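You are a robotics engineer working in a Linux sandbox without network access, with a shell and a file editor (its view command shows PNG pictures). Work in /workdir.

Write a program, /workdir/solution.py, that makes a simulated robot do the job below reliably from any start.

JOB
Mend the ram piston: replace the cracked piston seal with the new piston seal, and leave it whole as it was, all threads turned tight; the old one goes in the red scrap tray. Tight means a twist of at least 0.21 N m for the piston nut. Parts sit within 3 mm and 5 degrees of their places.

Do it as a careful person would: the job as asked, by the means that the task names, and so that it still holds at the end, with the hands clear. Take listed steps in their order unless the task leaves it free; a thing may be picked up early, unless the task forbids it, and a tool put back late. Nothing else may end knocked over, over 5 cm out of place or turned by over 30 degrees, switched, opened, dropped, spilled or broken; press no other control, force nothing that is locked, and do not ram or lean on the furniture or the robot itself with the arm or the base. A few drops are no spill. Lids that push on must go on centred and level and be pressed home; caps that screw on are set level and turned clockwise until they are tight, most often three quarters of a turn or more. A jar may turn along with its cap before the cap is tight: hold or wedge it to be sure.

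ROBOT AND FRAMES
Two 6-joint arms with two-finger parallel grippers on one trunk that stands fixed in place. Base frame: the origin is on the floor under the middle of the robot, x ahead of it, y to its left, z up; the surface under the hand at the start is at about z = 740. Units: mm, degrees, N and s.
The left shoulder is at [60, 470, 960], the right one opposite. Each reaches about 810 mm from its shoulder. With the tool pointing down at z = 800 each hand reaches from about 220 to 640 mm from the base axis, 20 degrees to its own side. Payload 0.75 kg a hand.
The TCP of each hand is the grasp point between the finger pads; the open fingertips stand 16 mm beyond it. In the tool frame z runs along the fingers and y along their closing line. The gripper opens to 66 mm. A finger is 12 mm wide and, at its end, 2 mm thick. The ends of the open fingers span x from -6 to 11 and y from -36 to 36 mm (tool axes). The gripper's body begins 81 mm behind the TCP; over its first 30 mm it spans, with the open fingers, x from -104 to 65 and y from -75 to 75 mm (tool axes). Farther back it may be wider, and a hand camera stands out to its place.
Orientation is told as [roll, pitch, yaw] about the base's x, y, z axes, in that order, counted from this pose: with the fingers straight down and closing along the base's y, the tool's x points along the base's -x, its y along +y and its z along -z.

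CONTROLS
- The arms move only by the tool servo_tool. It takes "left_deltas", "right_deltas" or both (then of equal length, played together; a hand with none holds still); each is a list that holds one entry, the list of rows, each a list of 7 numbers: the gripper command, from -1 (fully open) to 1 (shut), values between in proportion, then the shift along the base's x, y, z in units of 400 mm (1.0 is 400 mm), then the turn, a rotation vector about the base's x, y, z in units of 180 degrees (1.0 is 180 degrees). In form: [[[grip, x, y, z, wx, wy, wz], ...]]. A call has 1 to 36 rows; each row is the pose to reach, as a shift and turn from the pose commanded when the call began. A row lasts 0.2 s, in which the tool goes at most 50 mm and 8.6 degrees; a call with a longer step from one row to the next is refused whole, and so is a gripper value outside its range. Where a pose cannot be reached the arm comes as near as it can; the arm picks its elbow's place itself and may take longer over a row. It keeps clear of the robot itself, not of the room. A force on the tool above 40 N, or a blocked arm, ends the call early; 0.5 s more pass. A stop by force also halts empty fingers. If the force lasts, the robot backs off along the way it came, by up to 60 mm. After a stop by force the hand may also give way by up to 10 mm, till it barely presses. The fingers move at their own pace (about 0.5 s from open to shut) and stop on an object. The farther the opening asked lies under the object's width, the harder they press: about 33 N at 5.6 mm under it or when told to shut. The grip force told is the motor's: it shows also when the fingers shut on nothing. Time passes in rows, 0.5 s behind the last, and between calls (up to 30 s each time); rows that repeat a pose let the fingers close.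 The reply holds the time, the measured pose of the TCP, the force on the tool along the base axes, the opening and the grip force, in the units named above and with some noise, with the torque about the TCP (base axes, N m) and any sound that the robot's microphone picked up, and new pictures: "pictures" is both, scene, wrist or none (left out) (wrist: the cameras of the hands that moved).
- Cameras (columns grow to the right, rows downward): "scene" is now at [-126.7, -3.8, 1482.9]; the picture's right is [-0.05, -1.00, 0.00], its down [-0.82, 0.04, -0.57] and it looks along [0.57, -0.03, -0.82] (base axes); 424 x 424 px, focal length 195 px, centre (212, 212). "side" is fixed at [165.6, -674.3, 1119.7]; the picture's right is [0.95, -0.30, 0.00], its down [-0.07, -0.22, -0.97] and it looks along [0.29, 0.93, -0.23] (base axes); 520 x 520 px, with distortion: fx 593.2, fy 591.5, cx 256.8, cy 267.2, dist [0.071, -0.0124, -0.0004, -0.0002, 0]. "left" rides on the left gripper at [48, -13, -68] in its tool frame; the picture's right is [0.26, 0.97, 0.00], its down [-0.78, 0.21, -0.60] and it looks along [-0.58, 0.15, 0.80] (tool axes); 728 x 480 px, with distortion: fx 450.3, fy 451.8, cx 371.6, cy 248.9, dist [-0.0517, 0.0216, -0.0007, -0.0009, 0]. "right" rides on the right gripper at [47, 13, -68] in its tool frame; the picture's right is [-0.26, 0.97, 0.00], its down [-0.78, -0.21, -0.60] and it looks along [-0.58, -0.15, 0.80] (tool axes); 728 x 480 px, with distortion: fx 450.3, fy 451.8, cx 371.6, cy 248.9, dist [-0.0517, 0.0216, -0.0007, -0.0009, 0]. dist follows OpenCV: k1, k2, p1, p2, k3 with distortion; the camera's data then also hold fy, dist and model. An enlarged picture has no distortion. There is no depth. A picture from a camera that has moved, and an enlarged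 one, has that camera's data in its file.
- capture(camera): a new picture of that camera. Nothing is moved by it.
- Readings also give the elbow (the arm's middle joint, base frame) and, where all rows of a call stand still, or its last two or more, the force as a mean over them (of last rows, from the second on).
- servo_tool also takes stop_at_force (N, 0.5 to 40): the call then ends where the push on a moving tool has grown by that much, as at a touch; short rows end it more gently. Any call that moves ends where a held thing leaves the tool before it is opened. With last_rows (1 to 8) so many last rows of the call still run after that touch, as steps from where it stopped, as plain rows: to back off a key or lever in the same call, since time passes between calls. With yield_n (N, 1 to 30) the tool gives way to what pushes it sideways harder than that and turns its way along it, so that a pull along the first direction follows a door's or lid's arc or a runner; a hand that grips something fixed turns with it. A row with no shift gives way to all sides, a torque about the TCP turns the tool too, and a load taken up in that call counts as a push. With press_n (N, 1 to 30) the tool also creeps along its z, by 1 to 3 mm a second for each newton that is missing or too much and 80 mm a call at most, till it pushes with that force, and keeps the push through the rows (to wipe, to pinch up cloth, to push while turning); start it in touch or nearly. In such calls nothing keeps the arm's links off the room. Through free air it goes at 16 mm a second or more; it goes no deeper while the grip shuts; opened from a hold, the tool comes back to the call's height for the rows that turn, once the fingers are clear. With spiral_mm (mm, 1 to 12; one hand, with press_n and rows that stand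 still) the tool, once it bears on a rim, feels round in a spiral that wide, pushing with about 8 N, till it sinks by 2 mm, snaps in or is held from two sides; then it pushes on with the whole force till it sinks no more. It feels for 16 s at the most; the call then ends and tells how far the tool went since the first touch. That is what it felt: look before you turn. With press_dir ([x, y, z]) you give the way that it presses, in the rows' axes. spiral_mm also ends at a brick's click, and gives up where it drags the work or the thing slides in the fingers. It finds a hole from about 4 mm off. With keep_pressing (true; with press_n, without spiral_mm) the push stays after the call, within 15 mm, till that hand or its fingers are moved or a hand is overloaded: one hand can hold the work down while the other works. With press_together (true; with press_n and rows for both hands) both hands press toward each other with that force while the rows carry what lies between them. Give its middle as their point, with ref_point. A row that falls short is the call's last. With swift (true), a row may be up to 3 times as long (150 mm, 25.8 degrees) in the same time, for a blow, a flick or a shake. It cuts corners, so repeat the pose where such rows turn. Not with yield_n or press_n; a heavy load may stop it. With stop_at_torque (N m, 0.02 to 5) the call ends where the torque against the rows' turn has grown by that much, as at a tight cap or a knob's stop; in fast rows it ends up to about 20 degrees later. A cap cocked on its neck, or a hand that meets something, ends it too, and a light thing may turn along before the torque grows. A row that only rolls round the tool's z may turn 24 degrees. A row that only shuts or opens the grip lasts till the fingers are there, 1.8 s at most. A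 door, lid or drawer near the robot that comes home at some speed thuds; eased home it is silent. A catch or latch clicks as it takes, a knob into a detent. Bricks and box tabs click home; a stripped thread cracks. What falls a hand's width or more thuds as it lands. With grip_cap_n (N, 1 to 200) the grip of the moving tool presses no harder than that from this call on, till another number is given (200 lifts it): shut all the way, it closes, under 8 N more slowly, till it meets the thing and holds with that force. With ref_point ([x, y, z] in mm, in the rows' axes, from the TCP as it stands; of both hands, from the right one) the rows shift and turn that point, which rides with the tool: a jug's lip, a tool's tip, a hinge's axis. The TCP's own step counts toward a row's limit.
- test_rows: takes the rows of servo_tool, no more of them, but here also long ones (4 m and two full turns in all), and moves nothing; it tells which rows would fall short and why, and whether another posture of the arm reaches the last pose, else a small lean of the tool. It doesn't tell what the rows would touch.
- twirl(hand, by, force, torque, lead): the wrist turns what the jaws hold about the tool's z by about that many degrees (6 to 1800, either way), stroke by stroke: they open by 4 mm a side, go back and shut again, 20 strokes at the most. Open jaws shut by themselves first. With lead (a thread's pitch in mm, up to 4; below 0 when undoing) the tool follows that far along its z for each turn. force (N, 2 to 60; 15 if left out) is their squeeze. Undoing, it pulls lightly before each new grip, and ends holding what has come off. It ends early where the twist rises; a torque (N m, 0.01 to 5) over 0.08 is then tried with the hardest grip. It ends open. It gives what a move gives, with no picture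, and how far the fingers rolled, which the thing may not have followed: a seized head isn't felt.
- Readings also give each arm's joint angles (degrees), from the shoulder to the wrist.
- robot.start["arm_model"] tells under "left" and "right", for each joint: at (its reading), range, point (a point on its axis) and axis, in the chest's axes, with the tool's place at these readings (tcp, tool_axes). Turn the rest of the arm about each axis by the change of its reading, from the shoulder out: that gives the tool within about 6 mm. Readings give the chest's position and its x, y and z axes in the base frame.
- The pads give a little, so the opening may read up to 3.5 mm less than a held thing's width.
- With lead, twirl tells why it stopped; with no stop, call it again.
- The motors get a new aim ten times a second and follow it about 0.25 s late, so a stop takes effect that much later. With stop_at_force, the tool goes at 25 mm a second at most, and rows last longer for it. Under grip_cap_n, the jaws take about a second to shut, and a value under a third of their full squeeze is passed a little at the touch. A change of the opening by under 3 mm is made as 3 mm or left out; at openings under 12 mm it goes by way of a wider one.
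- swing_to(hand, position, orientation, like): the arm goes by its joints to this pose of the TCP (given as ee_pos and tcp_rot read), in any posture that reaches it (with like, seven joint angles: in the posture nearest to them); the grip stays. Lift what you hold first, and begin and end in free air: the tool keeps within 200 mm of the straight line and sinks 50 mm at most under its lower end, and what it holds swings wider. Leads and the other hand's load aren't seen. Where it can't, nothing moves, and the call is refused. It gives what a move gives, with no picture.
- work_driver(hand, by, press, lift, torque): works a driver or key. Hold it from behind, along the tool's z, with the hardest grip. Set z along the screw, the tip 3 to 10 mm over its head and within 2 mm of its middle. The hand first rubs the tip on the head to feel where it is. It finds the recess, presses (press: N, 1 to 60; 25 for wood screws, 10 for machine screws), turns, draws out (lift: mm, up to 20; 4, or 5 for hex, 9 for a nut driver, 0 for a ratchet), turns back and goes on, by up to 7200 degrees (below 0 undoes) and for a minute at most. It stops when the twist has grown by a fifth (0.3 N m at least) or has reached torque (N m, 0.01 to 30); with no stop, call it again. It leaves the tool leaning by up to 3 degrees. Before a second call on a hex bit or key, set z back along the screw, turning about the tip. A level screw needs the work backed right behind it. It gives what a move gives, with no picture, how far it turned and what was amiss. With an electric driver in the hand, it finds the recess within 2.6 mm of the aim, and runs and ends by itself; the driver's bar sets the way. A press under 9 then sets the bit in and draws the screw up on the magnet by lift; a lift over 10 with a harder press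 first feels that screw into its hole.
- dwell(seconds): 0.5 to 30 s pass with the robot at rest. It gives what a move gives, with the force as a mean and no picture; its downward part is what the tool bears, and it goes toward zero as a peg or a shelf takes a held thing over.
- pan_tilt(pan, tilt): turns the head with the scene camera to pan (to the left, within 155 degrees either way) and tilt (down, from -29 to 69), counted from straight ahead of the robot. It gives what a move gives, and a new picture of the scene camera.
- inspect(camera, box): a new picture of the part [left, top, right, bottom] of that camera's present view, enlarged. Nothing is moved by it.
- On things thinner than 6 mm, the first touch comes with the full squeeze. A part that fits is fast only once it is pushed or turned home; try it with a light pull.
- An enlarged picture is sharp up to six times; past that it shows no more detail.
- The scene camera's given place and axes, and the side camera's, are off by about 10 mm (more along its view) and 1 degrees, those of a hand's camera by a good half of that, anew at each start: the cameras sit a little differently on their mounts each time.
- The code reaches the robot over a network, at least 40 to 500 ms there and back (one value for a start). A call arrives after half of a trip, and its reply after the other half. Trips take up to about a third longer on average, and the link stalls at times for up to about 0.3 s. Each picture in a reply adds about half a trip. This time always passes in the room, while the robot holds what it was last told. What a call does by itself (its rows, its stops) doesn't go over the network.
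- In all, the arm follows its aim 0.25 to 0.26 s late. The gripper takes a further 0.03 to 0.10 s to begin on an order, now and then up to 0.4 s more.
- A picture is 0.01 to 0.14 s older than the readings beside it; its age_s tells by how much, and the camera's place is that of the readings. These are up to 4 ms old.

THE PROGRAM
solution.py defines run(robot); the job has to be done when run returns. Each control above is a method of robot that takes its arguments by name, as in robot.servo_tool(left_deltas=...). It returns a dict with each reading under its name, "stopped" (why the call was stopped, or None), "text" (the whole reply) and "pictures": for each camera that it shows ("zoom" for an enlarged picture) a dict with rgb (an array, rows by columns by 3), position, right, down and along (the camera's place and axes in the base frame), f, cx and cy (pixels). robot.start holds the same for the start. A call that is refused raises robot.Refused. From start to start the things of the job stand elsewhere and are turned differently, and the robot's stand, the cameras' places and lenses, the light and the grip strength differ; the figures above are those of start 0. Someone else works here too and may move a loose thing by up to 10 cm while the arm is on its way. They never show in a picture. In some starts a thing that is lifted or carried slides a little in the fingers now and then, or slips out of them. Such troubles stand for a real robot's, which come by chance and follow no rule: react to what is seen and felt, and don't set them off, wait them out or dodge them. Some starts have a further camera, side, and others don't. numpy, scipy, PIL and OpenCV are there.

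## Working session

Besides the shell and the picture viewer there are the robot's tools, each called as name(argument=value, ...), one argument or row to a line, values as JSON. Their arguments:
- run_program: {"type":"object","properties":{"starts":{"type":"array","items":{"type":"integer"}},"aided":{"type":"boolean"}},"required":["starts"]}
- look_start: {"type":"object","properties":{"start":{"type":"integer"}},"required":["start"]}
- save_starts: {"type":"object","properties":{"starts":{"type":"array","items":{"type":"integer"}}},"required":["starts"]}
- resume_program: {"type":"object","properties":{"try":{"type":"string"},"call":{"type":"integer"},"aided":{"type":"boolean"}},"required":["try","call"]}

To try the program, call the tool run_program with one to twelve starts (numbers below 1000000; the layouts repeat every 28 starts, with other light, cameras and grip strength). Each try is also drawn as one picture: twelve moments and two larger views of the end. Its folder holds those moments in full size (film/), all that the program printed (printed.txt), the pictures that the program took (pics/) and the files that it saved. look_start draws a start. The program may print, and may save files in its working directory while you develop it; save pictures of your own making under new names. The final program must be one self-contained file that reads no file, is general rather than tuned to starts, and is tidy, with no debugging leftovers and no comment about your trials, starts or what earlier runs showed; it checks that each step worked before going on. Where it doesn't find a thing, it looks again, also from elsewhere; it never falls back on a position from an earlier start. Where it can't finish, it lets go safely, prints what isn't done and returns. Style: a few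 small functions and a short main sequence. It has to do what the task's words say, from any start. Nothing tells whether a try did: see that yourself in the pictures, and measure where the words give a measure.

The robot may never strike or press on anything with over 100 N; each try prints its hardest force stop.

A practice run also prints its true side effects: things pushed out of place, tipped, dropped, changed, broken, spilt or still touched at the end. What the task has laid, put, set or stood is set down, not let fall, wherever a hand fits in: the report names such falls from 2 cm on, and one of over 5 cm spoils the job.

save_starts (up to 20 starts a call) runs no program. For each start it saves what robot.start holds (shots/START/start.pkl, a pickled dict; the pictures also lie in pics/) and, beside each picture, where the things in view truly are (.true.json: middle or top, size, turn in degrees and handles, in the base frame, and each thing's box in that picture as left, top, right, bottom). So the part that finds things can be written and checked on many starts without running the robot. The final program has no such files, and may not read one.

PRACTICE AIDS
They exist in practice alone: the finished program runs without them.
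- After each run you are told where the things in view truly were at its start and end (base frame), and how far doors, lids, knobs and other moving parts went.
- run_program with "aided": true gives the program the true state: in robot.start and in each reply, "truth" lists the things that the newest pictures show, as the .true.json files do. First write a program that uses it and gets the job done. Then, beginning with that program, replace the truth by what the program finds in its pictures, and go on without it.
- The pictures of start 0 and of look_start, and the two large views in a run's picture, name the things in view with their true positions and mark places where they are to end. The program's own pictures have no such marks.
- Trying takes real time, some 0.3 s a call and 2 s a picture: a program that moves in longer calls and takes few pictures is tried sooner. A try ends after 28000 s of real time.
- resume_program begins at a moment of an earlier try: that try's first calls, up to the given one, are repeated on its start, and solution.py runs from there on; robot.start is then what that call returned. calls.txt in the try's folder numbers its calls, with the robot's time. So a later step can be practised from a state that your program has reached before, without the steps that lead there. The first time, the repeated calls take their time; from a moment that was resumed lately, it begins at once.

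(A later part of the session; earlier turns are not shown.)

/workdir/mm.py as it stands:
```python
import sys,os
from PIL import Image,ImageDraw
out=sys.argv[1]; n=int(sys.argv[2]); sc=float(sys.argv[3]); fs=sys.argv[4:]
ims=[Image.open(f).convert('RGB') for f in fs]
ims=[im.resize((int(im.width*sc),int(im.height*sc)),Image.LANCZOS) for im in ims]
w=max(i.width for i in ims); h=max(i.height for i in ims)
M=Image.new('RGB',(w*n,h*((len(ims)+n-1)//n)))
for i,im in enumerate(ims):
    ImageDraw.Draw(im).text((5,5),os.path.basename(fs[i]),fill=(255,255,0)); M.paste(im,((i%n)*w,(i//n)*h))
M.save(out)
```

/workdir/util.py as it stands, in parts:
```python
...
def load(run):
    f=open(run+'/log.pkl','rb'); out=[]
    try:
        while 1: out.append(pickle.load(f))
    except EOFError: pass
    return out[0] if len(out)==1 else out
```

```bash
cd /workdir; ls -la --time-style=full-iso runs/028_start*/{solution.py,printed.txt,film.png}; cat runs/028_start26/printed.txt | cut -c1-170 | head -230
```

```text
-rw-r--r-- 1 agent agent 1071164 1970-01-01 00:00:00.000000000 +0000 runs/028_start1/film.png
-rw-r--r-- 1 agent agent   29681 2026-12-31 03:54:49.666267175 +0000 runs/028_start1/printed.txt
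-rw-r--r-- 1 agent agent   57788 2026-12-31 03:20:48.067682574 +0000 runs/028_start1/solution.py
-rw-r--r-- 1 agent agent 1125968 1970-01-01 00:00:00.000000000 +0000 runs/028_start26/film.png
-rw-r--r-- 1 agent agent   20833 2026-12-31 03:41:54.010238825 +0000 runs/028_start26/printed.txt
-rw-r--r-- 1 agent agent   57788 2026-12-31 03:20:47.423220352 +0000 runs/028_start26/solution.py
-rw-r--r-- 1 agent agent 1137201 1970-01-01 00:00:00.000000000 +0000 runs/028_start7/film.png
-rw-r--r-- 1 agent agent   22618 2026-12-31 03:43:44.774242874 +0000 runs/028_start7/printed.txt
-rw-r--r-- 1 agent agent   57788 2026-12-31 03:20:47.501907998 +0000 runs/028_start7/solution.py
>> #0 t 0 survey 
    #2 r settle(1) miss [ 1.3  1.   2.5  0.1 -0.1 -0.2] [ 398.7 -271.  1017.5] [-0.1  0.1  0.2] F [-2.0, -0.7, -1.5] Tz -0.01 w 66.0
    #3 r jaws(1) 46.0 [ 399.  -271.3 1017.7] [-0.2 -0.   0.2] F [-1.9, -1.8, -2.5] Tz 0.04 w 46.0
    #5 r jaws(1) 66.0 [ 398.9 -270.6 1018. ] [-0.1 -0.   0.2] F [-0.7, -2.0, -1.2] Tz 0.02 w 66.0
    #6 r find_mount(4) -> 1.0 [ 398.9 -270.7 1017.9] [-0.1 -0.   0.2] F [0.2, -0.4, -1.0] Tz 0.04 w 66.0
    #8 search [488. 116. 740.] 0.48
    #9 l settle(1) miss [ 0.2 -1.6  2.3 -0.3 -0.3  0. ] [407.8 117.6 997.7] [ 0.3  0.3 -0. ] F [-4.1, 6.0, -3.2] Tz -0.02 w 66.0
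    #10 l jaws(1) 46.0 [407.8 117.4 997.9] [ 0.2  0.3 -0. ] F [-3.4, 1.9, -1.4] Tz -0.07 w 46.0
    #12 l jaws(1) 66.0 [408.1 117.1 998. ] [ 0.2  0.2 -0. ] F [0.3, 0.5, -0.5] Tz -0.03 w 66.0
    #13 l find_mount(4) -> 1.0 [408.1 117.1 998.1] [ 0.2  0.2 -0. ] F [-0.6, -0.9, 0.3] Tz -0.04 w 66.0
    #14 search [454. 128. 740.] 0.56
    #14 fit ram on table q 0.79 [450.7 124.5 739.9] [  -2.1   -2.8 -177.9] moved [-37.3   8.5  -0.1] tilt 2.3
    #15 l settle(1) miss [-0.2  0.8  2.7 -0.3  0.2 -0.2] [406.8 132.  978.6] [ 0.3 -0.2  0.2] F [5.8, -5.2, 1.7] Tz 0.0 w 66.0
    #16 fit ram on table q 0.79 [457.3 133.  741.7] [  -0.     0.1 -177.4] moved [0.7 0.3 0.4] tilt 0.1
    #17 l settle(1) miss [ 1.1 -1.4 -1.1 -0.1 -0.3 -0. ] [426.2 134.1 967.8] [0.1 0.3 0. ] F [-4.0, 3.1, -1.1] Tz 0.06 w 66.0
    #18 fit ram on table q 0.75 [457.6 131.2 741.7] [  -0.2   -0.1 -177.6] moved [ 0.2 -1.4 -0. ] tilt 0.1
    #19 l settle(1) miss [ 0.1 -1.7 -0.  -0.   0.1 -0.1] [457.9 133.1 956.8] [ 0.  -0.1  0.1] F [-5.0, 4.4, -2.1] Tz 0.09 w 66.0
    #20 fit ram on table q 0.81 [457.9 130.8 741.5] [  -0.1    0.2 -178. ] moved [-0.1 -0.6 -0.2] tilt 0.2
    #21 search [ 456.  -160.   741.5] 0.67
    #22 search [524.    4.  741.5] 0.73
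>> #22 t 27 take_apart 
>> #22 t 27 bring piston nut
KEEP k0022 #22 t 26.6
>> #22 t 27 take piston nut
    #24 fit piston nut on ram q 0.81 [458.3 130.3 902.8] [  -3.1   -0.3 -177.3] moved [ 0.1  0.1 -1.2] tilt 2.0
>> #24 t 30 unscrew piston nut
    #25 l jaws(1) 50.0 [462.6 128.8 959.3] [-0.3 -0.2  1.5] F [0.8, -0.8, 0.9] Tz -0.03 w 50.1
    #27 l roll(2) -178.9 [462.4 129.5 962.1] [   0.2   -0.2 -176.3] F [-4.4, 4.1, -2.1] Tz 0.05 w 50.1
    #31 l settle(4) miss [-1.   0.2  0.9 -0.   0.2 -0.3] [459.1 130.1 921.4] [   0.3   -0.  -177.1] F [1.1, -0.2, -0.7] Tz 0.03 w 50.1
    #32 l jaws(1) 0.0 [459.  130.3 921.4] [   0.2   -0.  -177.1] F [2.8, -2.9, 0.5] Tz 0.01 w 29.1
    #34 l roll(2) 302.7 [458.9 129.9 922.9] [ -0.3   0.1 125.4] F [4.9, -2.9, 2.1] Tz -0.08 w 29.1
    #35 l push(1) 10.0 -> 9.9 [458.7 130.  923. ] [ -0.2   0.1 125.7] F [0.2, 0.1, -7.0] Tz 0.03 w 29.1
    #37 l jaws(1) 50.0 [458.8 130.  923. ] [ -0.2   0.1 125.7] F [3.4, -3.1, -0.3] Tz 0.0 w 50.1
    #39 l roll(2) -300.3 [457.4 130.4 922.8] [  -0.3   -0.1 -174. ] F [0.9, -0.7, -1.4] Tz 0.05 w 50.1
    #40 l jaws(1) 0.0 [457.4 130.  922.8] [  -0.3   -0.3 -174.6] F [-4.1, 2.6, 0.3] Tz 0.02 w 28.9
    #42 l roll(2) 300.3 [458.2 131.2 924.2] [  0.    0.1 125.1] F [1.4, -0.5, 1.9] Tz -0.08 w 28.9
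    #43 l push(1) 10.0 -> 9.9 [457.9 131.2 924.3] [  0.1   0.1 125.6] F [-3.0, 2.4, -8.5] Tz -0.02 w 28.9
    #45 l jaws(1) 50.0 [459.3 130.4 924.1] [ -0.4   0.2 125.2] F [1.1, -1.5, -1.0] Tz 0.01 w 49.9
    #47 l roll(2) -299.8 [459.5 130.  924.5] [   0.3   -0.7 -174.4] F [0.4, -0.1, -1.4] Tz 0.06 w 49.9
    #52 l settle(5) miss [ 0.9  0.2 -0.3 -0.1 -0.1 -0.1] [457.2 130.1 925.5] [  -0.2    0.2 -174.6] F [-4.8, 3.3, -1.0] Tz -0.03 w 49.9
    #53 l jaws(1) 0.0 [457.3 130.  925.5] [  -0.2    0.2 -174.6] F [-5.9, 3.9, -0.1] Tz 0.02 w 28.9
    #55 l roll(2) 300.2 [458.1 131.4 926.5] [  0.3   0.  125.1] F [-1.1, 0.4, 3.0] Tz -0.08 w 28.9
    #59 l push(4) 10.0 -> 9.9 [458.  131.4 926.6] [  0.3  -0.2 125.4] F [-5.0, 4.6, -6.5] Tz -0.02 w 28.9
    #61 l jaws(1) 50.0 [458.9 130.  926.5] [ -0.2   0.2 125.5] F [-0.8, -0.2, 0.4] Tz 0.01 w 49.9
    #63 l roll(2) -300.0 [458.8 130.5 926.5] [   0.    -0.1 -173.8] F [-3.5, 1.6, -0.2] Tz 0.08 w 49.9
    #64 l jaws(1) 0.0 [458.8 130.  926.6] [   0.    -0.3 -174.3] F [-1.9, 2.0, 0.0] Tz 0.11 w 29.1
    #66 l roll(2) 300.4 [459.  130.  927.8] [ -0.2   0.1 125.2] F [-0.8, 0.1, 3.1] Tz -0.07 w 29.1
    #67 l push(1) 10.0 -> 9.9 [458.7 130.1 927.9] [ -0.    0.  125.6] F [-5.0, 3.3, -8.0] Tz 0.04 w 29.1
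    #69 l jaws(1) 50.0 [458.9 130.  927.9] [ -0.1   0.1 124.8] F [-3.1, 2.6, -0.7] Tz 0.04 w 50.1
    #71 l roll(2) -300.1 [459.5 129.3 928.3] [   0.3   -0.5 -174.8] F [0.4, -0.8, -0.6] Tz 0.04 w 50.1
    #74 l settle(3) miss [ 0.3  0.2 -1.3 -0.  -0.1  0.3] [457.8 130.1 928.7] [  -0.2    0.1 -175.6] F [0.2, -0.2, 0.0] Tz -0.03 w 50.1
    #75 l jaws(1) 0.0 [458.2 130.1 928.7] [  -0.1   -0.1 -175.6] F [5.4, -3.8, 2.9] Tz -0.09 w 29.0
    #77 l roll(2) 300.8 [458.9 130.9 929.7] [ -0.2  -0.  124.9] F [-2.2, 2.4, 1.1] Tz -0.1 w 29.0
    #81 l push(4) 10.0 -> 0.4 [459.4 129.8 939.3] [ -0.3   0.1 125.5] F [3.5, -2.4, -0.1] Tz -0.01 w 29.0
    #82 l push(1) 6.5 -> -1.6 [459.5 129.5 947.4] [ -0.2   0.1 125.5] F [4.0, -2.1, -0.6] Tz -0.01 w 29.0
>> #82 t 130 lay_aside piston nut
    #86 l settle(1) miss [ 2.8 -0.7 -2.1  0.1  0.2  0.2] [367.2 220.9 778.3] [-0.1 -0.2 -0.2] F [0.4, -0.2, -0.5] Tz 0.02 w 29.0
    #91 l push(5) -30.0 -> 12.0 [367.5 221.1 760.3] [-0.3 -0.3 -0.6] F [-2.0, 1.3, 7.1] Tz 0.04 w 29.0
    #93 l jaws(1) 66.0 [368.1 221.1 760.5] [-0.4 -0.5 -0.7] F [2.1, -2.6, -1.4] Tz 0.01 w 66.0
>> #93 t 150 bring thrust washer
KEEP k0093 #93 t 149.8
>> #93 t 150 take thrust washer
    #96 fit thrust washer on ram q 0.78 [459.1 130.4 894.6] [  -1.3    0.2 -176.7] moved [ 1.   0.1 -1.4] tilt 0.8
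    #99 l settle(3) miss [ 0.8 -0.2 -0.1  0.  -0.1 -0. ] [461.8 130.6 915.6] [-0.   0.1  0. ] F [-6.6, 4.9, -2.1] Tz 0.04 w 66.0
    #100 l jaws(1) 0.0 [462.1 130.2 915.7] [-0.1 -0.   0. ] F [-3.1, 0.8, -0.2] Tz 0.03 w 34.8
    #104 l push(4) 29.0 -> -3.2 [463.3 129.9 947.9] [-0.2 -0.2  0. ] F [-3.5, 3.3, -1.7] Tz 0.04 w 34.8
>> #104 t 168 lay_aside thrust washer
    #108 l settle(2) miss [ 1.5 -0.8  1.2 -0.3 -0.3 -0. ] [461.5 260.6 773.5] [0.3 0.3 0. ] F [-2.0, 0.1, 0.1] Tz -0.04 w 34.8
    #114 l push(6) -30.0 -> 16.0 [462.6 260.4 759.5] [0.2 0.1 0. ] F [-1.7, 0.7, 9.2] Tz -0.04 w 34.8
    #116 l jaws(1) 66.0 [463.2 260.1 759.8] [ 0.1 -0.1  0.1] F [-1.2, 2.2, -0.3] Tz -0.01 w 65.8
>> #116 t 187 bring end plate
KEEP k0116 #116 t 186.6
>> #116 t 187 take end plate
    #119 l settle(1) miss [-1.   0.6 -1.9  0.   0.1 -0.2] [462.6 129.7 940.4] [-0.  -0.1  0.2] F [0.5, 0.0, 0.3] Tz -0.04 w 65.8
    #120 fit end plate on ram q 0.82 [457.9 130.  884.3] [  -2.6   -0.6 -177.9] moved [-0.2 -0.2  0.2] tilt 1.7
    #124 l settle(4) miss [-0.8  0.3  0.2  0.1  0.1  0.1] [462.2 129.7 903.3] [-0.1 -0.1 -0.1] F [4.1, -3.3, 0.0] Tz -0.04 w 65.8
    #125 l jaws(1) 0.0 [462.3 129.6 903.5] [-0.2 -0.1  0. ] F [5.4, -3.8, 1.3] Tz -0.02 w 47.3
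    #131 l push(6) 41.0 -> -3.8 [463.7 128.7 948.3] [-0.4 -0.4 -0.3] F [2.4, -3.1, -1.2] Tz 0.04 w 47.3
>> #131 t 212 lay_aside end plate
    #135 l settle(2) miss [ 1.8 -0.8  0.8 -0.1 -0.3  0.2] [392.6 310.3 773.8] [ 0.1  0.3 -0.2] F [-2.8, 1.8, -2.0] Tz -0.08 w 47.3
    #140 l push(5) -30.0 -> 15.6 [394.9 309.9 759.4] [ 0.  -0.3 -0.1] F [0.4, -0.3, 5.1] Tz 0.0 w 47.3
    #142 l jaws(1) 66.0 [396.5 309.  759.2] [-0.2 -0.7 -0. ] F [2.1, -1.5, -1.5] Tz -0.02 w 66.0
>> #142 t 229 bring guide ring
KEEP k0142 #142 t 228.6
>> #142 t 229 take guide ring
    #145 l settle(1) miss [ 1.1 -0.4  3.8 -0.3 -0.3 -0.1] [460.5 130.7 924.7] [0.3 0.3 0.1] F [-4.4, 2.9, -2.3] Tz 0.01 w 66.0
    #146 fit guide ring on ram q 0.91 [458.2 130.  874.9] [   0.2   -0.6 -177.2] moved [ 0.1 -0.3  0.8] tilt 0.4
    #149 l settle(3) miss [-0.2  0.2 -0.6  0.   0.   0.2] [461.9 129.8 894.1] [-0.  -0.  -0.2] F [-5.3, 3.9, -0.5] Tz 0.04 w 66.0
    #150 l jaws(1) 0.0 [462.2 129.6 894.2] [-0.  -0.  -0.2] F [-6.0, 5.0, -0.3] Tz 0.04 w 48.8
    #156 l push(6) 51.0 -> -0.2 [464.5 128.2 945.4] [-0.3 -0.3 -0.3] F [4.8, -3.0, -0.8] Tz 0.05 w 48.8
>> #156 t 254 lay_aside guide ring
    #161 l settle(2) miss [ 1.3 -1.2  1.5 -0.1 -0.3  0.1] [292.7 250.8 773.7] [ 0.1  0.3 -0.1] F [0.4, -0.6, -0.3] Tz 0.01 w 48.8
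    #166 l push(5) -30.0 -> 16.4 [293.4 250.3 760.1] [ 0.2  0.1 -0.3] F [-2.6, 0.9, 7.6] Tz -0.01 w 48.8
    #168 l jaws(1) 66.0 [294.2 250.5 760.4] [ 0.3 -0.1 -0.3] F [-0.5, 0.5, -2.3] Tz -0.04 w 65.8
>> #168 t 272 bring back-up ring
KEEP k0168 #168 t 272.2
>> #168 t 272 take back-up ring
    #171 fit back-up ring on ram q 0.98 [456.6 129.5 869.5] [   1.9    0.3 -177.3] moved [-1.5 -0.8  2.5] tilt 1.3
    #173 l settle(2) miss [-0.  -0.3  0.4 -0.1  0.   0.2] [460.1 129.8 886.1] [ 0.1 -0.  -0.2] F [3.6, -2.5, -0.3] Tz -0.04 w 65.8
    #174 l jaws(1) 0.0 [460.2 129.7 886.1] [-0.  -0.  -0.2] F [4.9, -3.2, 1.0] Tz 0.01 w 48.2
    #180 l push(6) 58.0 -> -0.6 [460.5 130.  944.7] [ 0.1 -0.   0. ] F [1.5, -0.9, -1.0] Tz -0.07 w 48.2
>> #180 t 293 lay_aside back-up ring
    #184 l settle(1) miss [ 1.9 -0.  -2.5  0.2  0.4  0. ] [471.7 340.2 776.6] [-0.2 -0.4 -0. ] F [3.4, -1.0, -0.5] Tz 0.07 w 48.2
    #192 l push(8) -30.0 -> 11.6 [470.1 340.8 758.2] [ 0.1 -0.  -0.2] F [0.3, -1.1, 9.7] Tz -0.02 w 48.2
    #194 l jaws(1) 66.0 [469.5 340.1 758.5] [-0.1  0.1 -0.2] F [1.1, -1.2, -1.4] Tz 0.04 w 66.0
>> #194 t 315 scrap_old_seal 
KEEP k0194 #194 t 314.7
>> #195 t 316 bring piston body
KEEP k0195 #195 t 316.2
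>> #195 t 316 take piston body
    #199 l settle(2) miss [ 0.3 -1.8  3.5 -0.2 -0.4 -0. ] [461.3 132.1 917.5] [0.2 0.4 0. ] F [4.1, -2.7, -0.6] Tz -0.05 w 66.0
    #200 fit piston body on ram q 0.87 [457.8 129.8 826.1] [   0.1   -0.3 -176.6] moved [-0.4 -0.4  0.1] tilt 0.2
    #202 l settle(2) miss [ 0.6 -0.3  0.3  0.   0.  -0. ] [460.7 130.1 885.7] [-0. -0.  0.] F [2.5, -2.1, 0.5] Tz -0.03 w 66.0
    #203 l jaws(1) 0.0 [461.2 129.7 885.6] [-0.1 -0.1  0. ] F [-2.0, 1.3, -0.6] Tz 0.0 w 33.5
    #213 l push(10) 99.0 -> -4.2 [461.2 129.7 988.8] [-0.2 -0.1 -0.1] F [-6.8, 5.2, -6.2] Tz -0.02 w 33.5
>> #213 t 347 stand_between_hands piston body
    #216 l settle(1) miss [-1.9 -1.  -3.   0.3  0.3 -0.1] [315.4  20.8 817.7] [-0.3 -0.3  0.1] F [-0.4, 0.7, -3.5] Tz 0.07 w 33.5
    #224 l push(8) -30.0 -> 13.7 [316.1  20.4 801.4] [-0.3 -0.4  0.1] F [1.1, -2.7, 4.5] Tz -0.03 w 33.5
    #226 l jaws(1) 66.0 [316.3  19.9 801.7] [-0.5 -0.5  0.1] F [0.9, -3.5, -1.1] Tz 0.01 w 65.5
>> #226 t 366 draw_seal 
KEEP k0226 #226 t 366.2
    #229 l settle(1) miss [ 0.6 -1.9  1.7 -0.5 -0.  -0. ] [312.6 110.8 788.4] [-34.8 -34.7 -85. ] F [0.1, 0.6, -1.0] Tz 0.04 w 65.5
    #230 search [327.2  20.  743.5] 0.67
    #230 fit piston body on table q 0.80 [327.9  21.2 744.1] [  -0.1   -1.5 -175.8] moved [14.7  1.1  2.6] tilt 1.0
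    #232 l settle(2) miss [ 0.5 -0.6  0.2  0.1 -0.1  0. ] [327.4  61.4 773.4] [-35.3 -35.2 -84.9] F [-1.9, 1.2, -0.6] Tz 0.05 w 65.5
    #233 search [322.9  21.9 744.6] 0.28
    #233 fit piston body on table q 0.82 [324.3  20.9 743.7] [  -0.4    0.1 -176.6] moved [-3.6 -1.1  1.1] tilt 0.3
    #233 fit cracked seal on piston body q 0.86 [324.5  17.1 772.5] [   0.1   -1.2 -175. ] moved [ 0.1 -3.8 -0.3] tilt 0.8
    #234 l settle(1) miss [ 1.3 -0.6  1.2 -0.  -0.3 -0. ] [323.1  36.3 765.2] [-35.4 -34.9 -84.8] F [-1.3, 2.2, 1.2] Tz -0.02 w 65.5
    #235 search [321.4  20.9 744.8] 0.40
    #235 fit piston body on table q 0.75 [322.6  20.9 743.9] [  -0.1    0.6 -176.8] moved [-1.8  0.1  0.1] tilt 0.4
    #236 l settle(1) miss [ 0.2  0.2 -0.4 -0.2  0.1  0.5] [322.5  29.4 764.9] [-35.2 -35.  -85.5] F [-3.2, 3.5, 1.0] Tz -0.04 w 65.5
    #237 l jaws(1) 0.0 [323.   29.3 764.8] [-35.  -35.  -85.4] F [-2.1, 2.4, 0.9] Tz 0.01 w 48.4
    #244 l push(7) -10.0 -> 7.7 [325.   26.1 762.5] [-35.5 -35.8 -85. ] F [-2.8, 5.9, 23.4] Tz -0.19 w 47.8
    #246 r settle(1) miss [ 0.8 -0.5 -0.5 -0.1  0.1 -0. ] [312.4 -67.6 816.7] [ 41.4 -41.5  83. ] F [-2.6, -1.4, 1.2] Tz -0.09 w 66.0
    #247 search [280.2  20.  722.5] 0.40
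    #247 fit piston body on table q 0.67 [281.6  20.5 721.1] [   4.    -3.5 -176.7] moved [-31.6   0.4 -20.4] tilt 3.5
    #248 r settle(1) miss [-0.4  2.   3.8  0.6  0.2  0.1] [277.7 -16.1 779.5] [ 40.8 -41.   83.1] F [-0.4, -1.2, -0.1] Tz -0.05 w 66.0
    #249 search [281.3  24.1 732.1] 0.62
    #249 fit piston body on table q 0.62 [283.   28.9 730.4] [   0.5    0.7 -176.8] moved [5.8 4.8 4.3] tilt 0.6
    #249 fit cracked seal on piston body q 0.65 [282.   31.9 758.4] [  -1.3   -0.3 -176.9] moved [-0.7  3.4 -0.6] tilt 0.8
    #250 r settle(1) miss [-0.   0.5  2.1  0.2 -0.   0. ] [282.8  13.8 776.7] [ 41.2 -41.2  82.9] F [0.9, 0.5, -0.2] Tz -0.03 w 66.0
    #251 search [286.8  28.4 730. ] 0.63
    #251 fit piston body on table q 0.63 [287.6  28.2 729.8] [   0.8   -0.6 -177.1] moved [ 4.8 -0.3 -0.2] tilt 0.7
    #254 r settle(3) miss [-0.3 -0.7 -0.7 -0.  -0.1  0.1] [287.4  21.  777.2] [ 41.4 -41.3  82.8] F [0.4, -0.6, -0.1] Tz 0.0 w 66.0
    #255 r jaws(1) 0.0 [287.9  21.  777.2] [ 41.2 -41.4  82.6] F [0.2, -0.4, 1.0] Tz -0.07 w 48.8
    #272 r push(17) 38.5 -> -5.8 [288.9  28.5 821.5] [ 43.7 -43.8  82.4] F [-1.5, -2.4, -0.7] Tz 0.01 w 48.8
    #275 l jaws(1) 66.0 [325.7  26.2 763.1] [-35.5 -35.8 -84.8] F [-1.9, 2.0, -0.5] Tz -0.03 w 65.7
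    #278 l settle(1) miss [-2.5  1.  -1.3  0.3  0.4  0.1] [ 402.5  329.  1021.3] [-0.3 -0.4 -0.1] F [5.2, -1.6, 2.2] Tz -0.04 w 65.7
>> #279 t 464 look_into_tray 
KEEP k0279 #279 t 464.4
    #281 search [ 478.  -150.   741.5] 0.46
    #281 fit scrap tray on table q 0.63 [ 472.5 -152.1  736.6] [-0.7  1.3  7.6] moved [16.5  7.9 -4.9] tilt 1.5
    #284 r settle(3) miss [-0.1  0.6  1.1  0.1  0.1  0.2] [ 471.7 -153.5  811.7] [ -0.1 -25.1  -0.2] F [0.8, 0.4, -1.1] Tz -0.01 w 48.8
    #295 r push(11) -55.0 -> 21.2 [ 470.2 -152.6  777.9] [ -0.1 -24.9  -0.1] F [-0.6, 0.3, 6.9] Tz -0.1 w 48.4
    #297 r jaws(1) 58.0 [ 470.4 -152.1  778. ] [ -0.  -24.8  -0.1] F [0.0, -0.5, -2.5] Tz -0.1 w 58.4
>> #297 t 491 lies_in_tray cracked seal
>> #297 t 491 look_into_tray 
KEEP k0297 #297 t 491.3
    #300 search [ 476.5 -158.1  736.6] 0.54
    #300 fit scrap tray on table q 0.74 [ 483.4 -158.   726.4] [-0.6 -6.   5.4] moved [ 11.   -5.8 -10.3] tilt 6.0
    #300 search [ 496.5 -168.8  730.4] 0.69
      truth [('new pisto', [531.0, 7.0, 746.0], 0), ('cracked p', [475.0, -171.0, 750.0], 0)]
    #301 r jaws(1) 66.0 [ 405.2 -151.7  903.5] [-0.8 -0.9 -0.4] F [-1.5, -0.5, -1.5] Tz 0.0 w 66.0
>> #302 t 500 build_up 
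>> #302 t 500 bring piston body
KEEP k0302 #302 t 500.1
>> #302 t 500 take piston body
    #304 l settle(1) miss [ 0.1 -1.3  0.1 -0.3 -0.1  0.1] [316.6  21.3 836.4] [ 0.3  0.1 -0.1] F [-2.5, 4.0, -0.2] Tz 0.0 w 65.7
    #305 search [317.2  16.  741.5] 0.51
    #305 fit piston body on table q 0.71 [315.5  16.4 742. ] [  -2.2   -1.1 -176.5] moved [ 2.3 -3.6  0.5] tilt 1.6
    #306 l settle(1) miss [-0.7  0.   0.6 -0.   0.1 -0.1] [319.7  16.4 801.4] [ 0.  -0.1  0.1] F [-0.7, 0.6, -1.2] Tz 0.01 w 65.7
    #307 l jaws(1) 0.0 [319.8  16.5 801.5] [ 0.  -0.1  0.1] F [-1.4, 2.1, -0.1] Tz 0.06 w 33.4
    #310 l push(3) 20.0 -> -0.2 [321.   13.5 821.7] [-0.6 -0.3  0.1] F [5.2, -7.9, -5.7] Tz 0.02 w 33.4
>> #310 t 514 mount piston body
KEEP k0310 #310 t 514.0
>> #310 t 514 take_aim piston body
    #314 l settle(2) miss [ 0.9  0.5 -1.  -0.1 -0.1  0.3] [461.5 129.8 993.5] [ 0.1 -0.  -0.3] F [-8.7, 6.4, -6.8] Tz -0.07 w 33.4
    #315 fit piston body on left q 0.67 [458.2 128.2 934.5] [  -1.8   -0.8 -178.8] moved [-0.1 -0.2  0.3] tilt 1.3
    #315 fit ram on table q 0.92 [458.2 130.4 742.2] [   0.6    0.  -178.5] moved [0.1 0.1 0.7] tilt 0.4
      truth [('piston bo', [461.0, 128.0, 962.0], 0)]
>> #315 t 523 thread piston body
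    #323 l settle(8) miss [-0.5  0.5 -3.2  0.2  0.2  0. ] [460.1 129.7 982.2] [ 0.2 -1.7 -0. ] F [2.8, -1.7, -2.6] Tz 0.04 w 33.4
    #325 l push(2) -11.0 -> -3.5 [459.9 129.9 967.7] [ 0.3 -1.6  0.1] F [3.1, -3.7, -4.1] Tz 0.02 w 33.4
    #347 l push(22) -84.7 -> 2.3 [461.  130.1 885.3] [ 0.1 -2.1  0.1] F [-0.2, 0.3, 7.3] Tz -0.07 w 33.4
    #349 l jaws(1) 66.0 [460.3 130.9 884. ] [-0.  -2.1  0.1] F [5.4, -5.1, -0.7] Tz 0.04 w 66.0
    #351 fit piston body on ram q 0.80 [457.5 129.1 829. ] [   0.6   -2.4 -178.8] moved [-1.3 -0.6  2.9] tilt 1.6
      truth [('piston bo', [460.0, 130.0, 854.0], 0)]
>> #351 t 578 bring new seal
KEEP k0351 #351 t 577.5
>> #351 t 578 take new seal
    #355 l settle(2) miss [ 1.6 -1.2 -1.4 -0.2 -0.3 -0.3] [519.5   6.9 799.6] [ -6.1 -23.1 -29.3] F [-2.7, 2.5, -0.2] Tz -0.02 w 66.0
    #356 search [530.   12.  741.5] 0.75
    #356 fit new seal on table q 0.83 [530.5   9.1 740.2] [-0.5  1.5  0.7] moved [ 6.5  5.1 -1.3] tilt 1.6
    #359 l settle(3) miss [ 0.1 -0.8  1.2  0.  -0.3 -0. ] [524.4   9.9 760.7] [ -0.  -33.7   0. ] F [-2.1, 4.0, 0.7] Tz -0.07 w 66.0
    #360 l jaws(1) 0.0 [524.1  10.2 761.5] [  0.2 -33.8   0.2] F [-5.3, 7.6, -0.2] Tz -0.04 w 48.1
    #362 l push(2) 20.0 -> -1.6 [525.9   7.8 783.1] [ -0.4 -34.2  -0.1] F [5.8, -6.1, -1.8] Tz 0.01 w 48.1
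>> #362 t 598 mount new seal
KEEP k0362 #362 t 598.5
>> #362 t 598 lay_aside new seal
    #367 l settle(2) miss [ 2.1 -1.   2.  -0.1 -0.6 -0.1] [319.4 352.2 786.9] [ 0.2 -5.2  0. ] F [-0.9, -0.2, -2.2] Tz 0.04 w 48.1
    #371 l push(4) -30.0 -> 16.4 [320.8 350.8 773.3] [-0.1 -5.5 -0.2] F [-3.0, 0.9, 8.6] Tz 0.09 w 48.1
    #373 l jaws(1) 66.0 [321.1 350.5 773.6] [-0.4 -5.5  0.1] F [-1.3, 0.3, -2.5] Tz 0.01 w 66.0
      truth [('new pisto', [533.0, 4.0, 769.0], 1), ('cracked p', [475.0, -171.0, 750.0], 0)]
new seal: it sat askew in the fingers; trying again
>> #373 t 618 recover new seal
>> #373 t 618 take new seal
    #376 search [320.5 351.6 741.5] 0.79
    #376 fit new seal on table q 0.88 [320.3 350.4 739.5] [0.1 1.2 1.2] moved [ 3.8  0.8 -2.1] tilt 1.2
    #378 l settle(2) miss [ 0.  -0.7  0.4 -0.2 -0.2 -0.2] [323.8 351.1 758.6] [0.2 0.2 0.2] F [-2.0, 2.7, -0.3] Tz -0.02 w 66.0
    #379 l jaws(1) 0.0 [324.  350.3 758.9] [-0.1  0.2  0.3] F [-1.2, 0.8, -0.1] Tz 0.0 w 48.0
    #381 l push(2) 20.0 -> -1.3 [326.7 350.1 780.2] [-0.  -0.3  0.3] F [1.4, 0.2, -0.9] Tz -0.07 w 48.0
>> #381 t 630 mount new seal
KEEP k0381 #381 t 630.1
>> #381 t 630 take_aim new seal
    #385 l settle(2) miss [ 0.4 -0.4  0.3 -0.  -0.1 -0. ] [459.9 130.6 952.9] [-0.   0.2  0. ] F [4.0, -2.8, 0.4] Tz 0.04 w 48.0
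    #386 fit new seal on left q 0.70 [456.1 131.7 933.9] [0.9 0.7 6. ] moved [1.  0.1 0.6] tilt 1.1
    #386 fit ram on table q 0.81 [456.9 130.4 742.5] [   0.5    0.5 -178.1] moved [0.3 0.  0.3] tilt 0.4
      truth [('new pisto', [458.0, 131.0, 938.0], 1), ('cracked p', [475.0, -171.0, 750.0], 0)]
>> #386 t 640 thread new seal
    #391 l settle(5) miss [ 0.2  0.6  0.4  0.  -0.2 -0.1] [458.2 128.7 907.6] [-0.7  0.   0.1] F [-4.7, 4.0, -0.7] Tz -0.05 w 48.0
    #399 l push(8) -11.0 -> 6.4 [459.9 127.3 903. ] [-1.1 -0.4 -0.7] F [1.0, -1.3, 11.5] Tz -0.04 w 48.0
      truth [('new pisto', [458.0, 131.0, 938.0], 1), ('cracked p', [475.0, -171.0, 750.0], 0)]
new seal: its bore has not found the way; trying again
>> #402 t 682 recover new seal
    #419 l push(16) -48.0 -> 27.8 [467.5 132.8 902.8] [-0.9  0.  -1.7] F [1.1, -2.2, 13.9] Tz -0.11 w 48.0
    #421 l jaws(1) 66.0 [472.4 137.3 892.6] [-0.4  0.1 -1.6] F [2.7, -2.2, 2.2] Tz 0.0 w 66.0
>> #421 t 710 take new seal
    #424 l settle(1) miss [ 0.2 -0.7 -4.1  0.1 -0.  -0.1] [459.1 130.  914.7] [-0.1  0.   0.1] F [1.4, -0.6, -0.7] Tz -0.01 w 66.0
    #425 fit new seal on ram q 0.39 [454.1 129.7 876.6] [  -0.1    0.8 -178.7] moved [-1.7  0.4 20.5] tilt 0.5
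```

```bash
cd /workdir && cat > calls.py <<'E'
import sys; sys.path.insert(0,'/workdir'); import util, numpy as np
log=util.load('runs/'+sys.argv[1]); side=sys.argv[4] if len(sys.argv)>4 else 'left'
for i in range(int(sys.argv[2]),int(sys.argv[3])+1):
    n,k,o=log[i]
    if side+'_ee_pos' not in o: print(i,n); continue
    d=k.get(side+'_deltas'); last=np.round(np.array(d[0][-1][1:])*np.repeat([400,180],3),1).tolist() if d else ''
    print(i,'t%.0f'%o['time_s'],len(d[0]) if d else n,last,{a:b for a,b in k.items() if 'deltas' not in a} or '','->',o[side+'_ee_pos'],o[side+'_tcp_rot'],'F',o[side+'_ft_force'],'T',o[side+'_torque'],'w',o[side+'_width'],
      [l for l in o['text'].split('\n') if not l.startswith(('left_','right_','chest','head','time_s','left joints','right joints'))] or '')
E
python3 calls.py 028_start26 386 421 | cut -c1-420; echo; python3 calls.py 028_start7 454 476 | cut -c1-260
```

```text
386 t640 1 [0.0, 0.0, 0.0, 0.0, 0.0, 0.0] {'pictures': 'wrist'} -> [459.0, 131.4, 952.8] [-1.6, 1.5, 0.0] F [1.1, -0.6, -2.2] T [-0.01, -0.07, 0.02] w 48.0 
387 t642 7 [-0.1, -2.8, -44.7, -0.6, -1.0, -0.0]  -> [459.6, 128.3, 912.7] [-2.7, -0.1, -0.1] F [3.4, -3.2, 1.7] T [0.1, 0.05, -0.02] w 48.0 
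388 t643 4 [-0.9, 0.7, -4.8, 0.4, 0.5, 0.1]  -> [458.5, 129.9, 910.1] [-2.2, 0.3, -0.1] F [1.6, -1.0, 1.2] T [0.08, 0.07, -0.02] w 48.0 
389 t645 4 [-0.0, -0.5, -2.2, 0.1, 0.2, 0.1]  -> [457.5, 130.0, 908.7] [-2.1, 0.5, -0.1] F [-4.2, 1.8, -0.3] T [-0.02, -0.1, -0.03] w 48.0 
390 t646 4 [1.0, -0.6, -0.7, -0.1, -0.0, 0.1]  -> [457.2, 130.0, 904.7] [-1.9, 0.8, 0.1] F [-4.8, 4.0, -0.9] T [-0.01, -0.05, -0.01] w 48.0 
391 t648 4 [1.3, -0.7, 3.3, -0.3, -0.3, -0.1]  -> [458.2, 128.7, 907.6] [-2.2, 0.7, 0.1] F [-4.7, 4.0, -0.7] T [-0.02, -0.02, -0.05] w 48.0 
392 t650 6 [0.1, -0.0, -6.0, 0.0, -0.0, -0.0]  -> [460.3, 127.2, 903.8] [-2.5, 0.3, 0.1] F [0.5, -1.5, 0.5] T [0.04, 0.05, 0.03] w 48.0 
393 t651 5 [0.0, 0.0, 0.0, 0.0, 0.0, 0.0]  -> [460.0, 127.3, 903.5] [-2.5, 0.3, -0.6] F [-1.0, 1.3, -0.4] T [-0.07, -0.02, -0.08] w 48.0 
394 t653 6 [-0.3, 0.3, -6.0, 0.2, 0.2, -0.0]  -> [460.2, 127.3, 903.2] [-2.6, 0.1, -0.2] F [1.5, -2.1, 6.9] T [0.21, 0.17, -0.05] w 48.0 
395 t654 5 [0.0, 0.0, 0.0, 0.0, 0.0, 0.0]  -> [460.1, 127.1, 903.3] [-2.7, 0.0, -0.4] F [-2.6, 2.5, 3.5] T [-0.02, -0.01, -0.04] w 48.0 
396 t656 6 [-1.1, 1.0, -5.2, 0.5, 0.5, -0.0]  -> [460.0, 127.3, 903.1] [-2.5, 0.2, -0.1] F [-4.2, 4.1, 5.1] T [0.04, 0.0, -0.06] w 48.0 
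397 t658 5 [0.0, 0.0, 0.0, 0.0, 0.0, 0.0]  -> [459.8, 127.3, 903.2] [-2.6, 0.1, -0.6] F [-4.0, 3.3, 6.3] T [0.05, 0.02, -0.09] w 48.0 
398 t660 5 [-1.0, 0.9, -3.3, 0.4, 0.5, -0.0]  -> [460.2, 127.3, 903.1] [-2.6, 0.0, -0.1] F [3.9, -4.8, 12.8] T [0.31, 0.21, -0.01] w 48.0 
399 t661 5 [0.0, 0.0, 0.0, 0.0, 0.0, 0.0]  -> [459.9, 127.3, 903.0] [-2.6, 0.2, -0.7] F [1.0, -1.3, 11.5] T [0.27, 0.19, -0.04] w 48.0 
400 t662 3 [3.9, -3.5, 16.3, -1.4, -1.7, -0.7]  -> [459.7, 127.5, 903.4] [-2.5, 0.2, -0.5] F [-5.2, 3.8, -1.1] T [-0.03, -0.08, 0.03] w 48.0 
401 t680 1 [0.0, 0.0, 0.0, 0.0, 0.0, 0.0] {'press_n': 20, 'spiral_mm': 4} -> [461.2, 123.4, 903.2] [-3.8, -0.8, -1.0] F [-6.1, 2.6, 10.0] T [0.3, 0.2, 0.0] w 48.0 ['the left tool went since the first touch: [-0.9, -2.2, -0.4]']
402 t682 7 [-0.5, 0.3, 46.8, -0.0, 0.0, 0.0]  -> [464.5, 131.2, 930.0] [-2.6, 0.5, -1.0] F [0.6, -1.0, -1.8] T [0.05, 0.08, -0.01] w 48.0 
403 t683 3 [3.7, 7.4, -20.1, 1.2, 1.2, -0.0]  -> [468.0, 133.4, 923.0] [-2.6, 0.4, -1.2] F [-0.4, -1.8, 2.6] T [0.03, 0.13, 0.04] w 48.0 
404 t684 5 [0.1, -0.1, -5.3, 0.0, -0.0, -0.0]  -> [467.4, 134.6, 909.3] [-1.8, 1.2, -1.2] F [4.8, -4.3, 0.1] T [0.06, 0.05, -0.04] w 48.0 
405 t686 5 [1.6, -1.4, -6.8, -0.7, -0.8, 0.0]  -> [468.1, 133.1, 903.0] [-2.4, 0.5, -1.2] F [3.8, -5.5, 4.0] T [0.01, 0.11, -0.07] w 48.0 
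406 t688 5 [0.0, 0.0, -4.4, 0.1, 0.1, -0.0]  -> [468.3, 132.7, 902.9] [-2.6, 0.2, -1.2] F [-1.3, -0.7, 3.1] T [-0.02, 0.01, -0.04] w 48.0 
407 t689 5 [0.0, 0.0, 0.0, 0.0, 0.0, 0.0]  -> [468.5, 131.5, 903.0] [-2.9, 0.1, -2.0] F [1.2, -2.5, 4.1] T [-0.1, 0.02, -0.08] w 48.0 
408 t691 5 [-0.7, 0.6, -4.4, 0.4, 0.4, -0.0]  -> [468.4, 131.6, 902.9] [-2.9, 0.1, -1.6] F [-3.8, 1.6, 4.1] T [-0.18, -0.03, 0.02] w 48.0 
409 t692 5 [0.0, 0.0, 0.0, 0.0, 0.0, 0.0]  -> [468.9, 131.1, 902.9] [-3.0, 0.0, -1.8] F [1.9, -2.9, 9.4] T [-0.23, 0.04, -0.1] w 48.0 
410 t694 4 [-1.1, 0.9, -2.1, 0.4, 0.5, -0.0]  -> [468.6, 131.5, 902.9] [-2.9, 0.1, -1.5] F [-0.6, 0.8, 5.2] T [-0.26, -0.09, 0.05] w 48.0 
411 t695 5 [0.0, 0.0, 0.0, 0.0, 0.0, 0.0]  -> [467.8, 132.6, 902.9] [-2.6, 0.3, -1.8] F [-0.3, -0.9, 7.1] T [-0.12, -0.07, -0.13] w 48.0 
412 t697 4 [-0.7, 0.6, -2.4, 0.3, 0.3, -0.0]  -> [467.7, 132.7, 902.9] [-2.5, 0.4, -1.5] F [-5.8, 1.2, 6.5] T [-0.18, -0.11, 0.03] w 48.0 
413 t698 5 [0.0, 0.0, 0.0, 0.0, 0.0, 0.0]  -> [467.5, 132.6, 902.9] [-2.6, 0.5, -1.8] F [-2.9, -0.2, 8.4] T [-0.15, -0.07, -0.09] w 48.0 
414 t700 4 [-0.7, 0.6, -2.0, 0.3, 0.3, -0.0]  -> [467.5, 132.6, 902.9] [-2.5, 0.5, -1.4] F [-2.3, 0.4, 9.6] T [-0.2, -0.08, -0.02] w 48.0 
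415 t701 5 [0.0, 0.0, 0.0, 0.0, 0.0, 0.0]  -> [467.9, 133.0, 902.9] [-2.4, 0.4, -1.7] F [-2.0, -0.4, 10.6] T [-0.18, -0.05, -0.11] w 48.0 
416 t703 4 [-0.7, 0.6, -2.0, 0.2, 0.3, -0.0]  -> [467.9, 133.0, 902.9] [-2.3, 0.5, -1.6] F [2.5, -4.1, 12.9] T [-0.15, 0.09, -0.07] w 48.0 
417 t704 5 [0.0, 0.0, 0.0, 0.0, 0.0, 0.0]  -> [467.5, 133.0, 902.9] [-2.4, 0.6, -1.9] F [-4.8, 1.9, 8.7] T [-0.19, -0.07, -0.05] w 48.0 
418 t706 4 [-0.7, 0.6, -2.0, 0.2, 0.3, -0.0]  -> [467.5, 133.0, 902.9] [-2.4, 0.6, -1.5] F [-1.8, 0.0, 12.5] T [-0.26, -0.12, 0.02] w 48.0 
419 t707 5 [0.0, 0.0, 0.0, 0.0, 0.0, 0.0]  -> [467.5, 132.8, 902.8] [-2.4, 0.6, -1.7] F [1.1, -2.2, 13.9] T [-0.2, -0.05, -0.11] w 48.0 
420 t708 3 [6.2, -1.1, 4.4, -0.9, -1.3, -0.7]  -> [468.0, 132.7, 902.8] [-2.4, 0.5, -2.1] F [-8.1, 4.9, 8.8] T [-0.24, 0.05, -0.01] w 48.0 
421 t710 3 [0.0, 0.0, 0.0, 0.0, 0.0, 0.0]  -> [472.4, 137.3, 892.6] [-1.9, 0.7, -1.6] F [2.7, -2.2, 2.2] T [0.0, 0.05, 0.0] w 66.0 

454 t749 1 [0.0, 0.0, 0.0, 0.0, 0.0, 0.0] {'pictures': 'wrist'} -> [460.6, 233.3, 951.3] [0.1, 1.8, 0.0] F [2.1, 0.9, 0.0] T [-0.05, -0.06, -0.08] w 47.9 
455 t751 7 [1.8, -0.2, -43.5, 0.0, -0.8, 0.0]  -> [459.5, 234.4, 907.3] [0.3, 1.4, 0.0] F [-3.9, 1.2, -2.0] T [0.01, -0.09, 0.0] w 47.9 
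456 t753 4 [2.1, -0.9, 0.5, -0.2, -0.3, 0.0]  -> [461.3, 233.6, 906.9] [0.2, 1.2, 0.0] F [0.3, -0.7, -1.4] T [0.12, 0.08, -0.04] w 47.9 
457 t754 6 [0.1, -0.0, -6.0, 0.0, -0.0, -0.0]  -> [463.9, 232.1, 904.4] [-0.2, 0.4, 0.0] F [1.3, -1.3, 1.7] T [0.06, 0.11, 0.01] w 47.9 
458 t756 5 [0.0, 0.0, 0.0, 0.0, 0.0, 0.0]  -> [463.7, 232.3, 904.3] [-0.1, 0.5, -0.4] F [2.4, -0.1, 0.8] T [0.01, 0.08, -0.07] w 47.9 
459 t758 6 [-0.8, 0.5, -6.0, 0.2, 0.4, -0.0]  -> [463.7, 232.7, 903.4] [-0.1, 0.5, -0.2] F [-0.1, -1.0, 6.6] T [0.15, 0.07, 0.01] w 47.9 
460 t759 5 [0.0, 0.0, 0.0, 0.0, 0.0, 0.0]  -> [464.5, 233.0, 903.5] [-0.1, 0.3, -0.5] F [1.1, 0.7, 6.2] T [0.12, 0.07, -0.06] w 47.9 
461 t761 5 [-1.4, 0.8, -2.9, 0.4, 0.6, -0.0]  -> [463.1, 234.2, 898.3] [0.2, 0.8, -0.3] F [-1.6, 1.4, 1.5] T [-0.08, -0.17, 0.04] w 47.9 
462 t763 5 [0.6, -0.4, -3.4, -0.2, -0.3, 0.0]  -> [463.5, 234.0, 898.1] [0.2, 0.7, -0.2] F [-0.2, 0.1, 7.1] T [0.0, 0.13, -0.08] w 47.9 
463 t764 5 [-1.3, 0.8, -2.3, 0.3, 0.5, -0.0]  -> [463.5, 234.1, 898.0] [0.3, 0.8, -0.2] F [-0.7, 0.7, 6.7] T [-0.08, -0.14, -0.03] w 47.9 
464 t766 5 [-0.6, 0.4, -2.6, 0.2, 0.3, 0.0]  -> [463.6, 234.2, 897.9] [0.1, 0.7, -0.1] F [3.6, -1.5, 9.9] T [0.01, -0.05, 0.04] w 47.9 
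465 t767 4 [-1.1, 0.6, -2.0, 0.2, 0.4, -0.0]  -> [463.6, 234.2, 897.9] [0.1, 0.7, -0.1] F [-2.0, 1.4, 10.0] T [-0.08, -0.11, -0.05] w 47.9 
466 t768 4 [-1.0, 0.6, -2.0, 0.2, 0.3, -0.0]  -> [463.9, 234.1, 898.1] [0.3, 1.0, 0.0] F [4.0, -1.7, 12.9] T [-0.07, 0.01, -0.08] w 47.9 
467 t770 5 [-0.2, 0.1, -8.0, 0.0, -0.0, 0.0]  -> [464.2, 234.1, 897.9] [0.0, 0.5, 0.0] F [-1.8, 1.9, 21.2] T [0.04, -0.05, -0.03] w 47.9 
468 t772 5 [0.0, 0.0, 0.0, 0.0, 0.0, 0.0]  -> [464.4, 233.9, 897.8] [0.0, 0.3, -0.7] F [0.8, 0.6, 20.3] T [0.08, 0.1, -0.23] w 47.9 
469 t773 4 [-2.2, 1.3, -3.0, 0.5, 0.9, -0.0]  -> [464.3, 234.0, 897.9] [0.1, 0.4, -0.4] F [-2.3, 2.1, 19.1] T [-0.14, -0.24, -0.18] w 47.9 
470 t775 5 [0.0, 0.0, 0.0, 0.0, 0.0, 0.0]  -> [464.1, 233.8, 897.6] [0.1, 0.4, -0.9] F [-1.0, 1.2, 20.7] T [-0.13, -0.08, -0.22] w 47.9 
471 t776 4 [-0.9, 0.5, -2.7, 0.2, 0.3, -0.0]  -> [464.0, 233.8, 897.6] [0.2, 0.4, -0.6] F [-1.9, 1.5, 22.2] T [0.01, -0.01, -0.25] w 47.9 
472 t778 5 [0.0, 0.0, 0.0, 0.0, 0.0, 0.0]  -> [464.1, 233.6, 896.7] [0.0, 0.6, -1.0] F [-0.3, 0.4, 24.8] T [0.02, -0.05, -0.23] w 47.9 
473 t779 4 [-1.0, 0.6, -1.9, 0.2, 0.3, -0.0]  -> [464.1, 233.5, 896.6] [0.0, 0.6, -0.2] F [-0.4, 0.8, 23.5] T [0.13, -0.07, 0.01] w 47.9 
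474 t781 5 [0.0, 0.0, 0.0, 0.0, 0.0, 0.0]  -> [463.8, 233.8, 895.9] [0.2, 0.6, -0.9] F [2.9, -1.9, 26.0] T [0.07, 0.07, -0.23] w 48.3 
475 t782 3 [12.6, -5.7, 32.7, -2.4, -4.5, -0.9]  -> [463.7, 233.5, 895.8] [0.1, 0.7, -0.8] F [1.2, -0.7, 0.5] T [0.02, 0.09, 0.02] w 48.3 
476 t783 3 [0.0, 0.0, 0.0, 0.0, 0.0, 0.0]  -> [464.7, 233.3, 895.8] [0.0, 0.5, -0.8] F [1.6, -1.1, -0.3] T [0.04, 0.07, -0.01] w 66.0 
```

```bash
cd /workdir && python3 mm.py /tmp/m.png 3 0.7 runs/028_start26/ov{386_new_seal,386_ram,425_new_seal}.jpg runs/028_start7/ov{454_back-up_ring,454_ram,479_back-up_ring}.jpg runs/028_start1/ov{543_thrust_washer,543_ram,567_thrust_washer}.jpg
```

```text
(no output)
```

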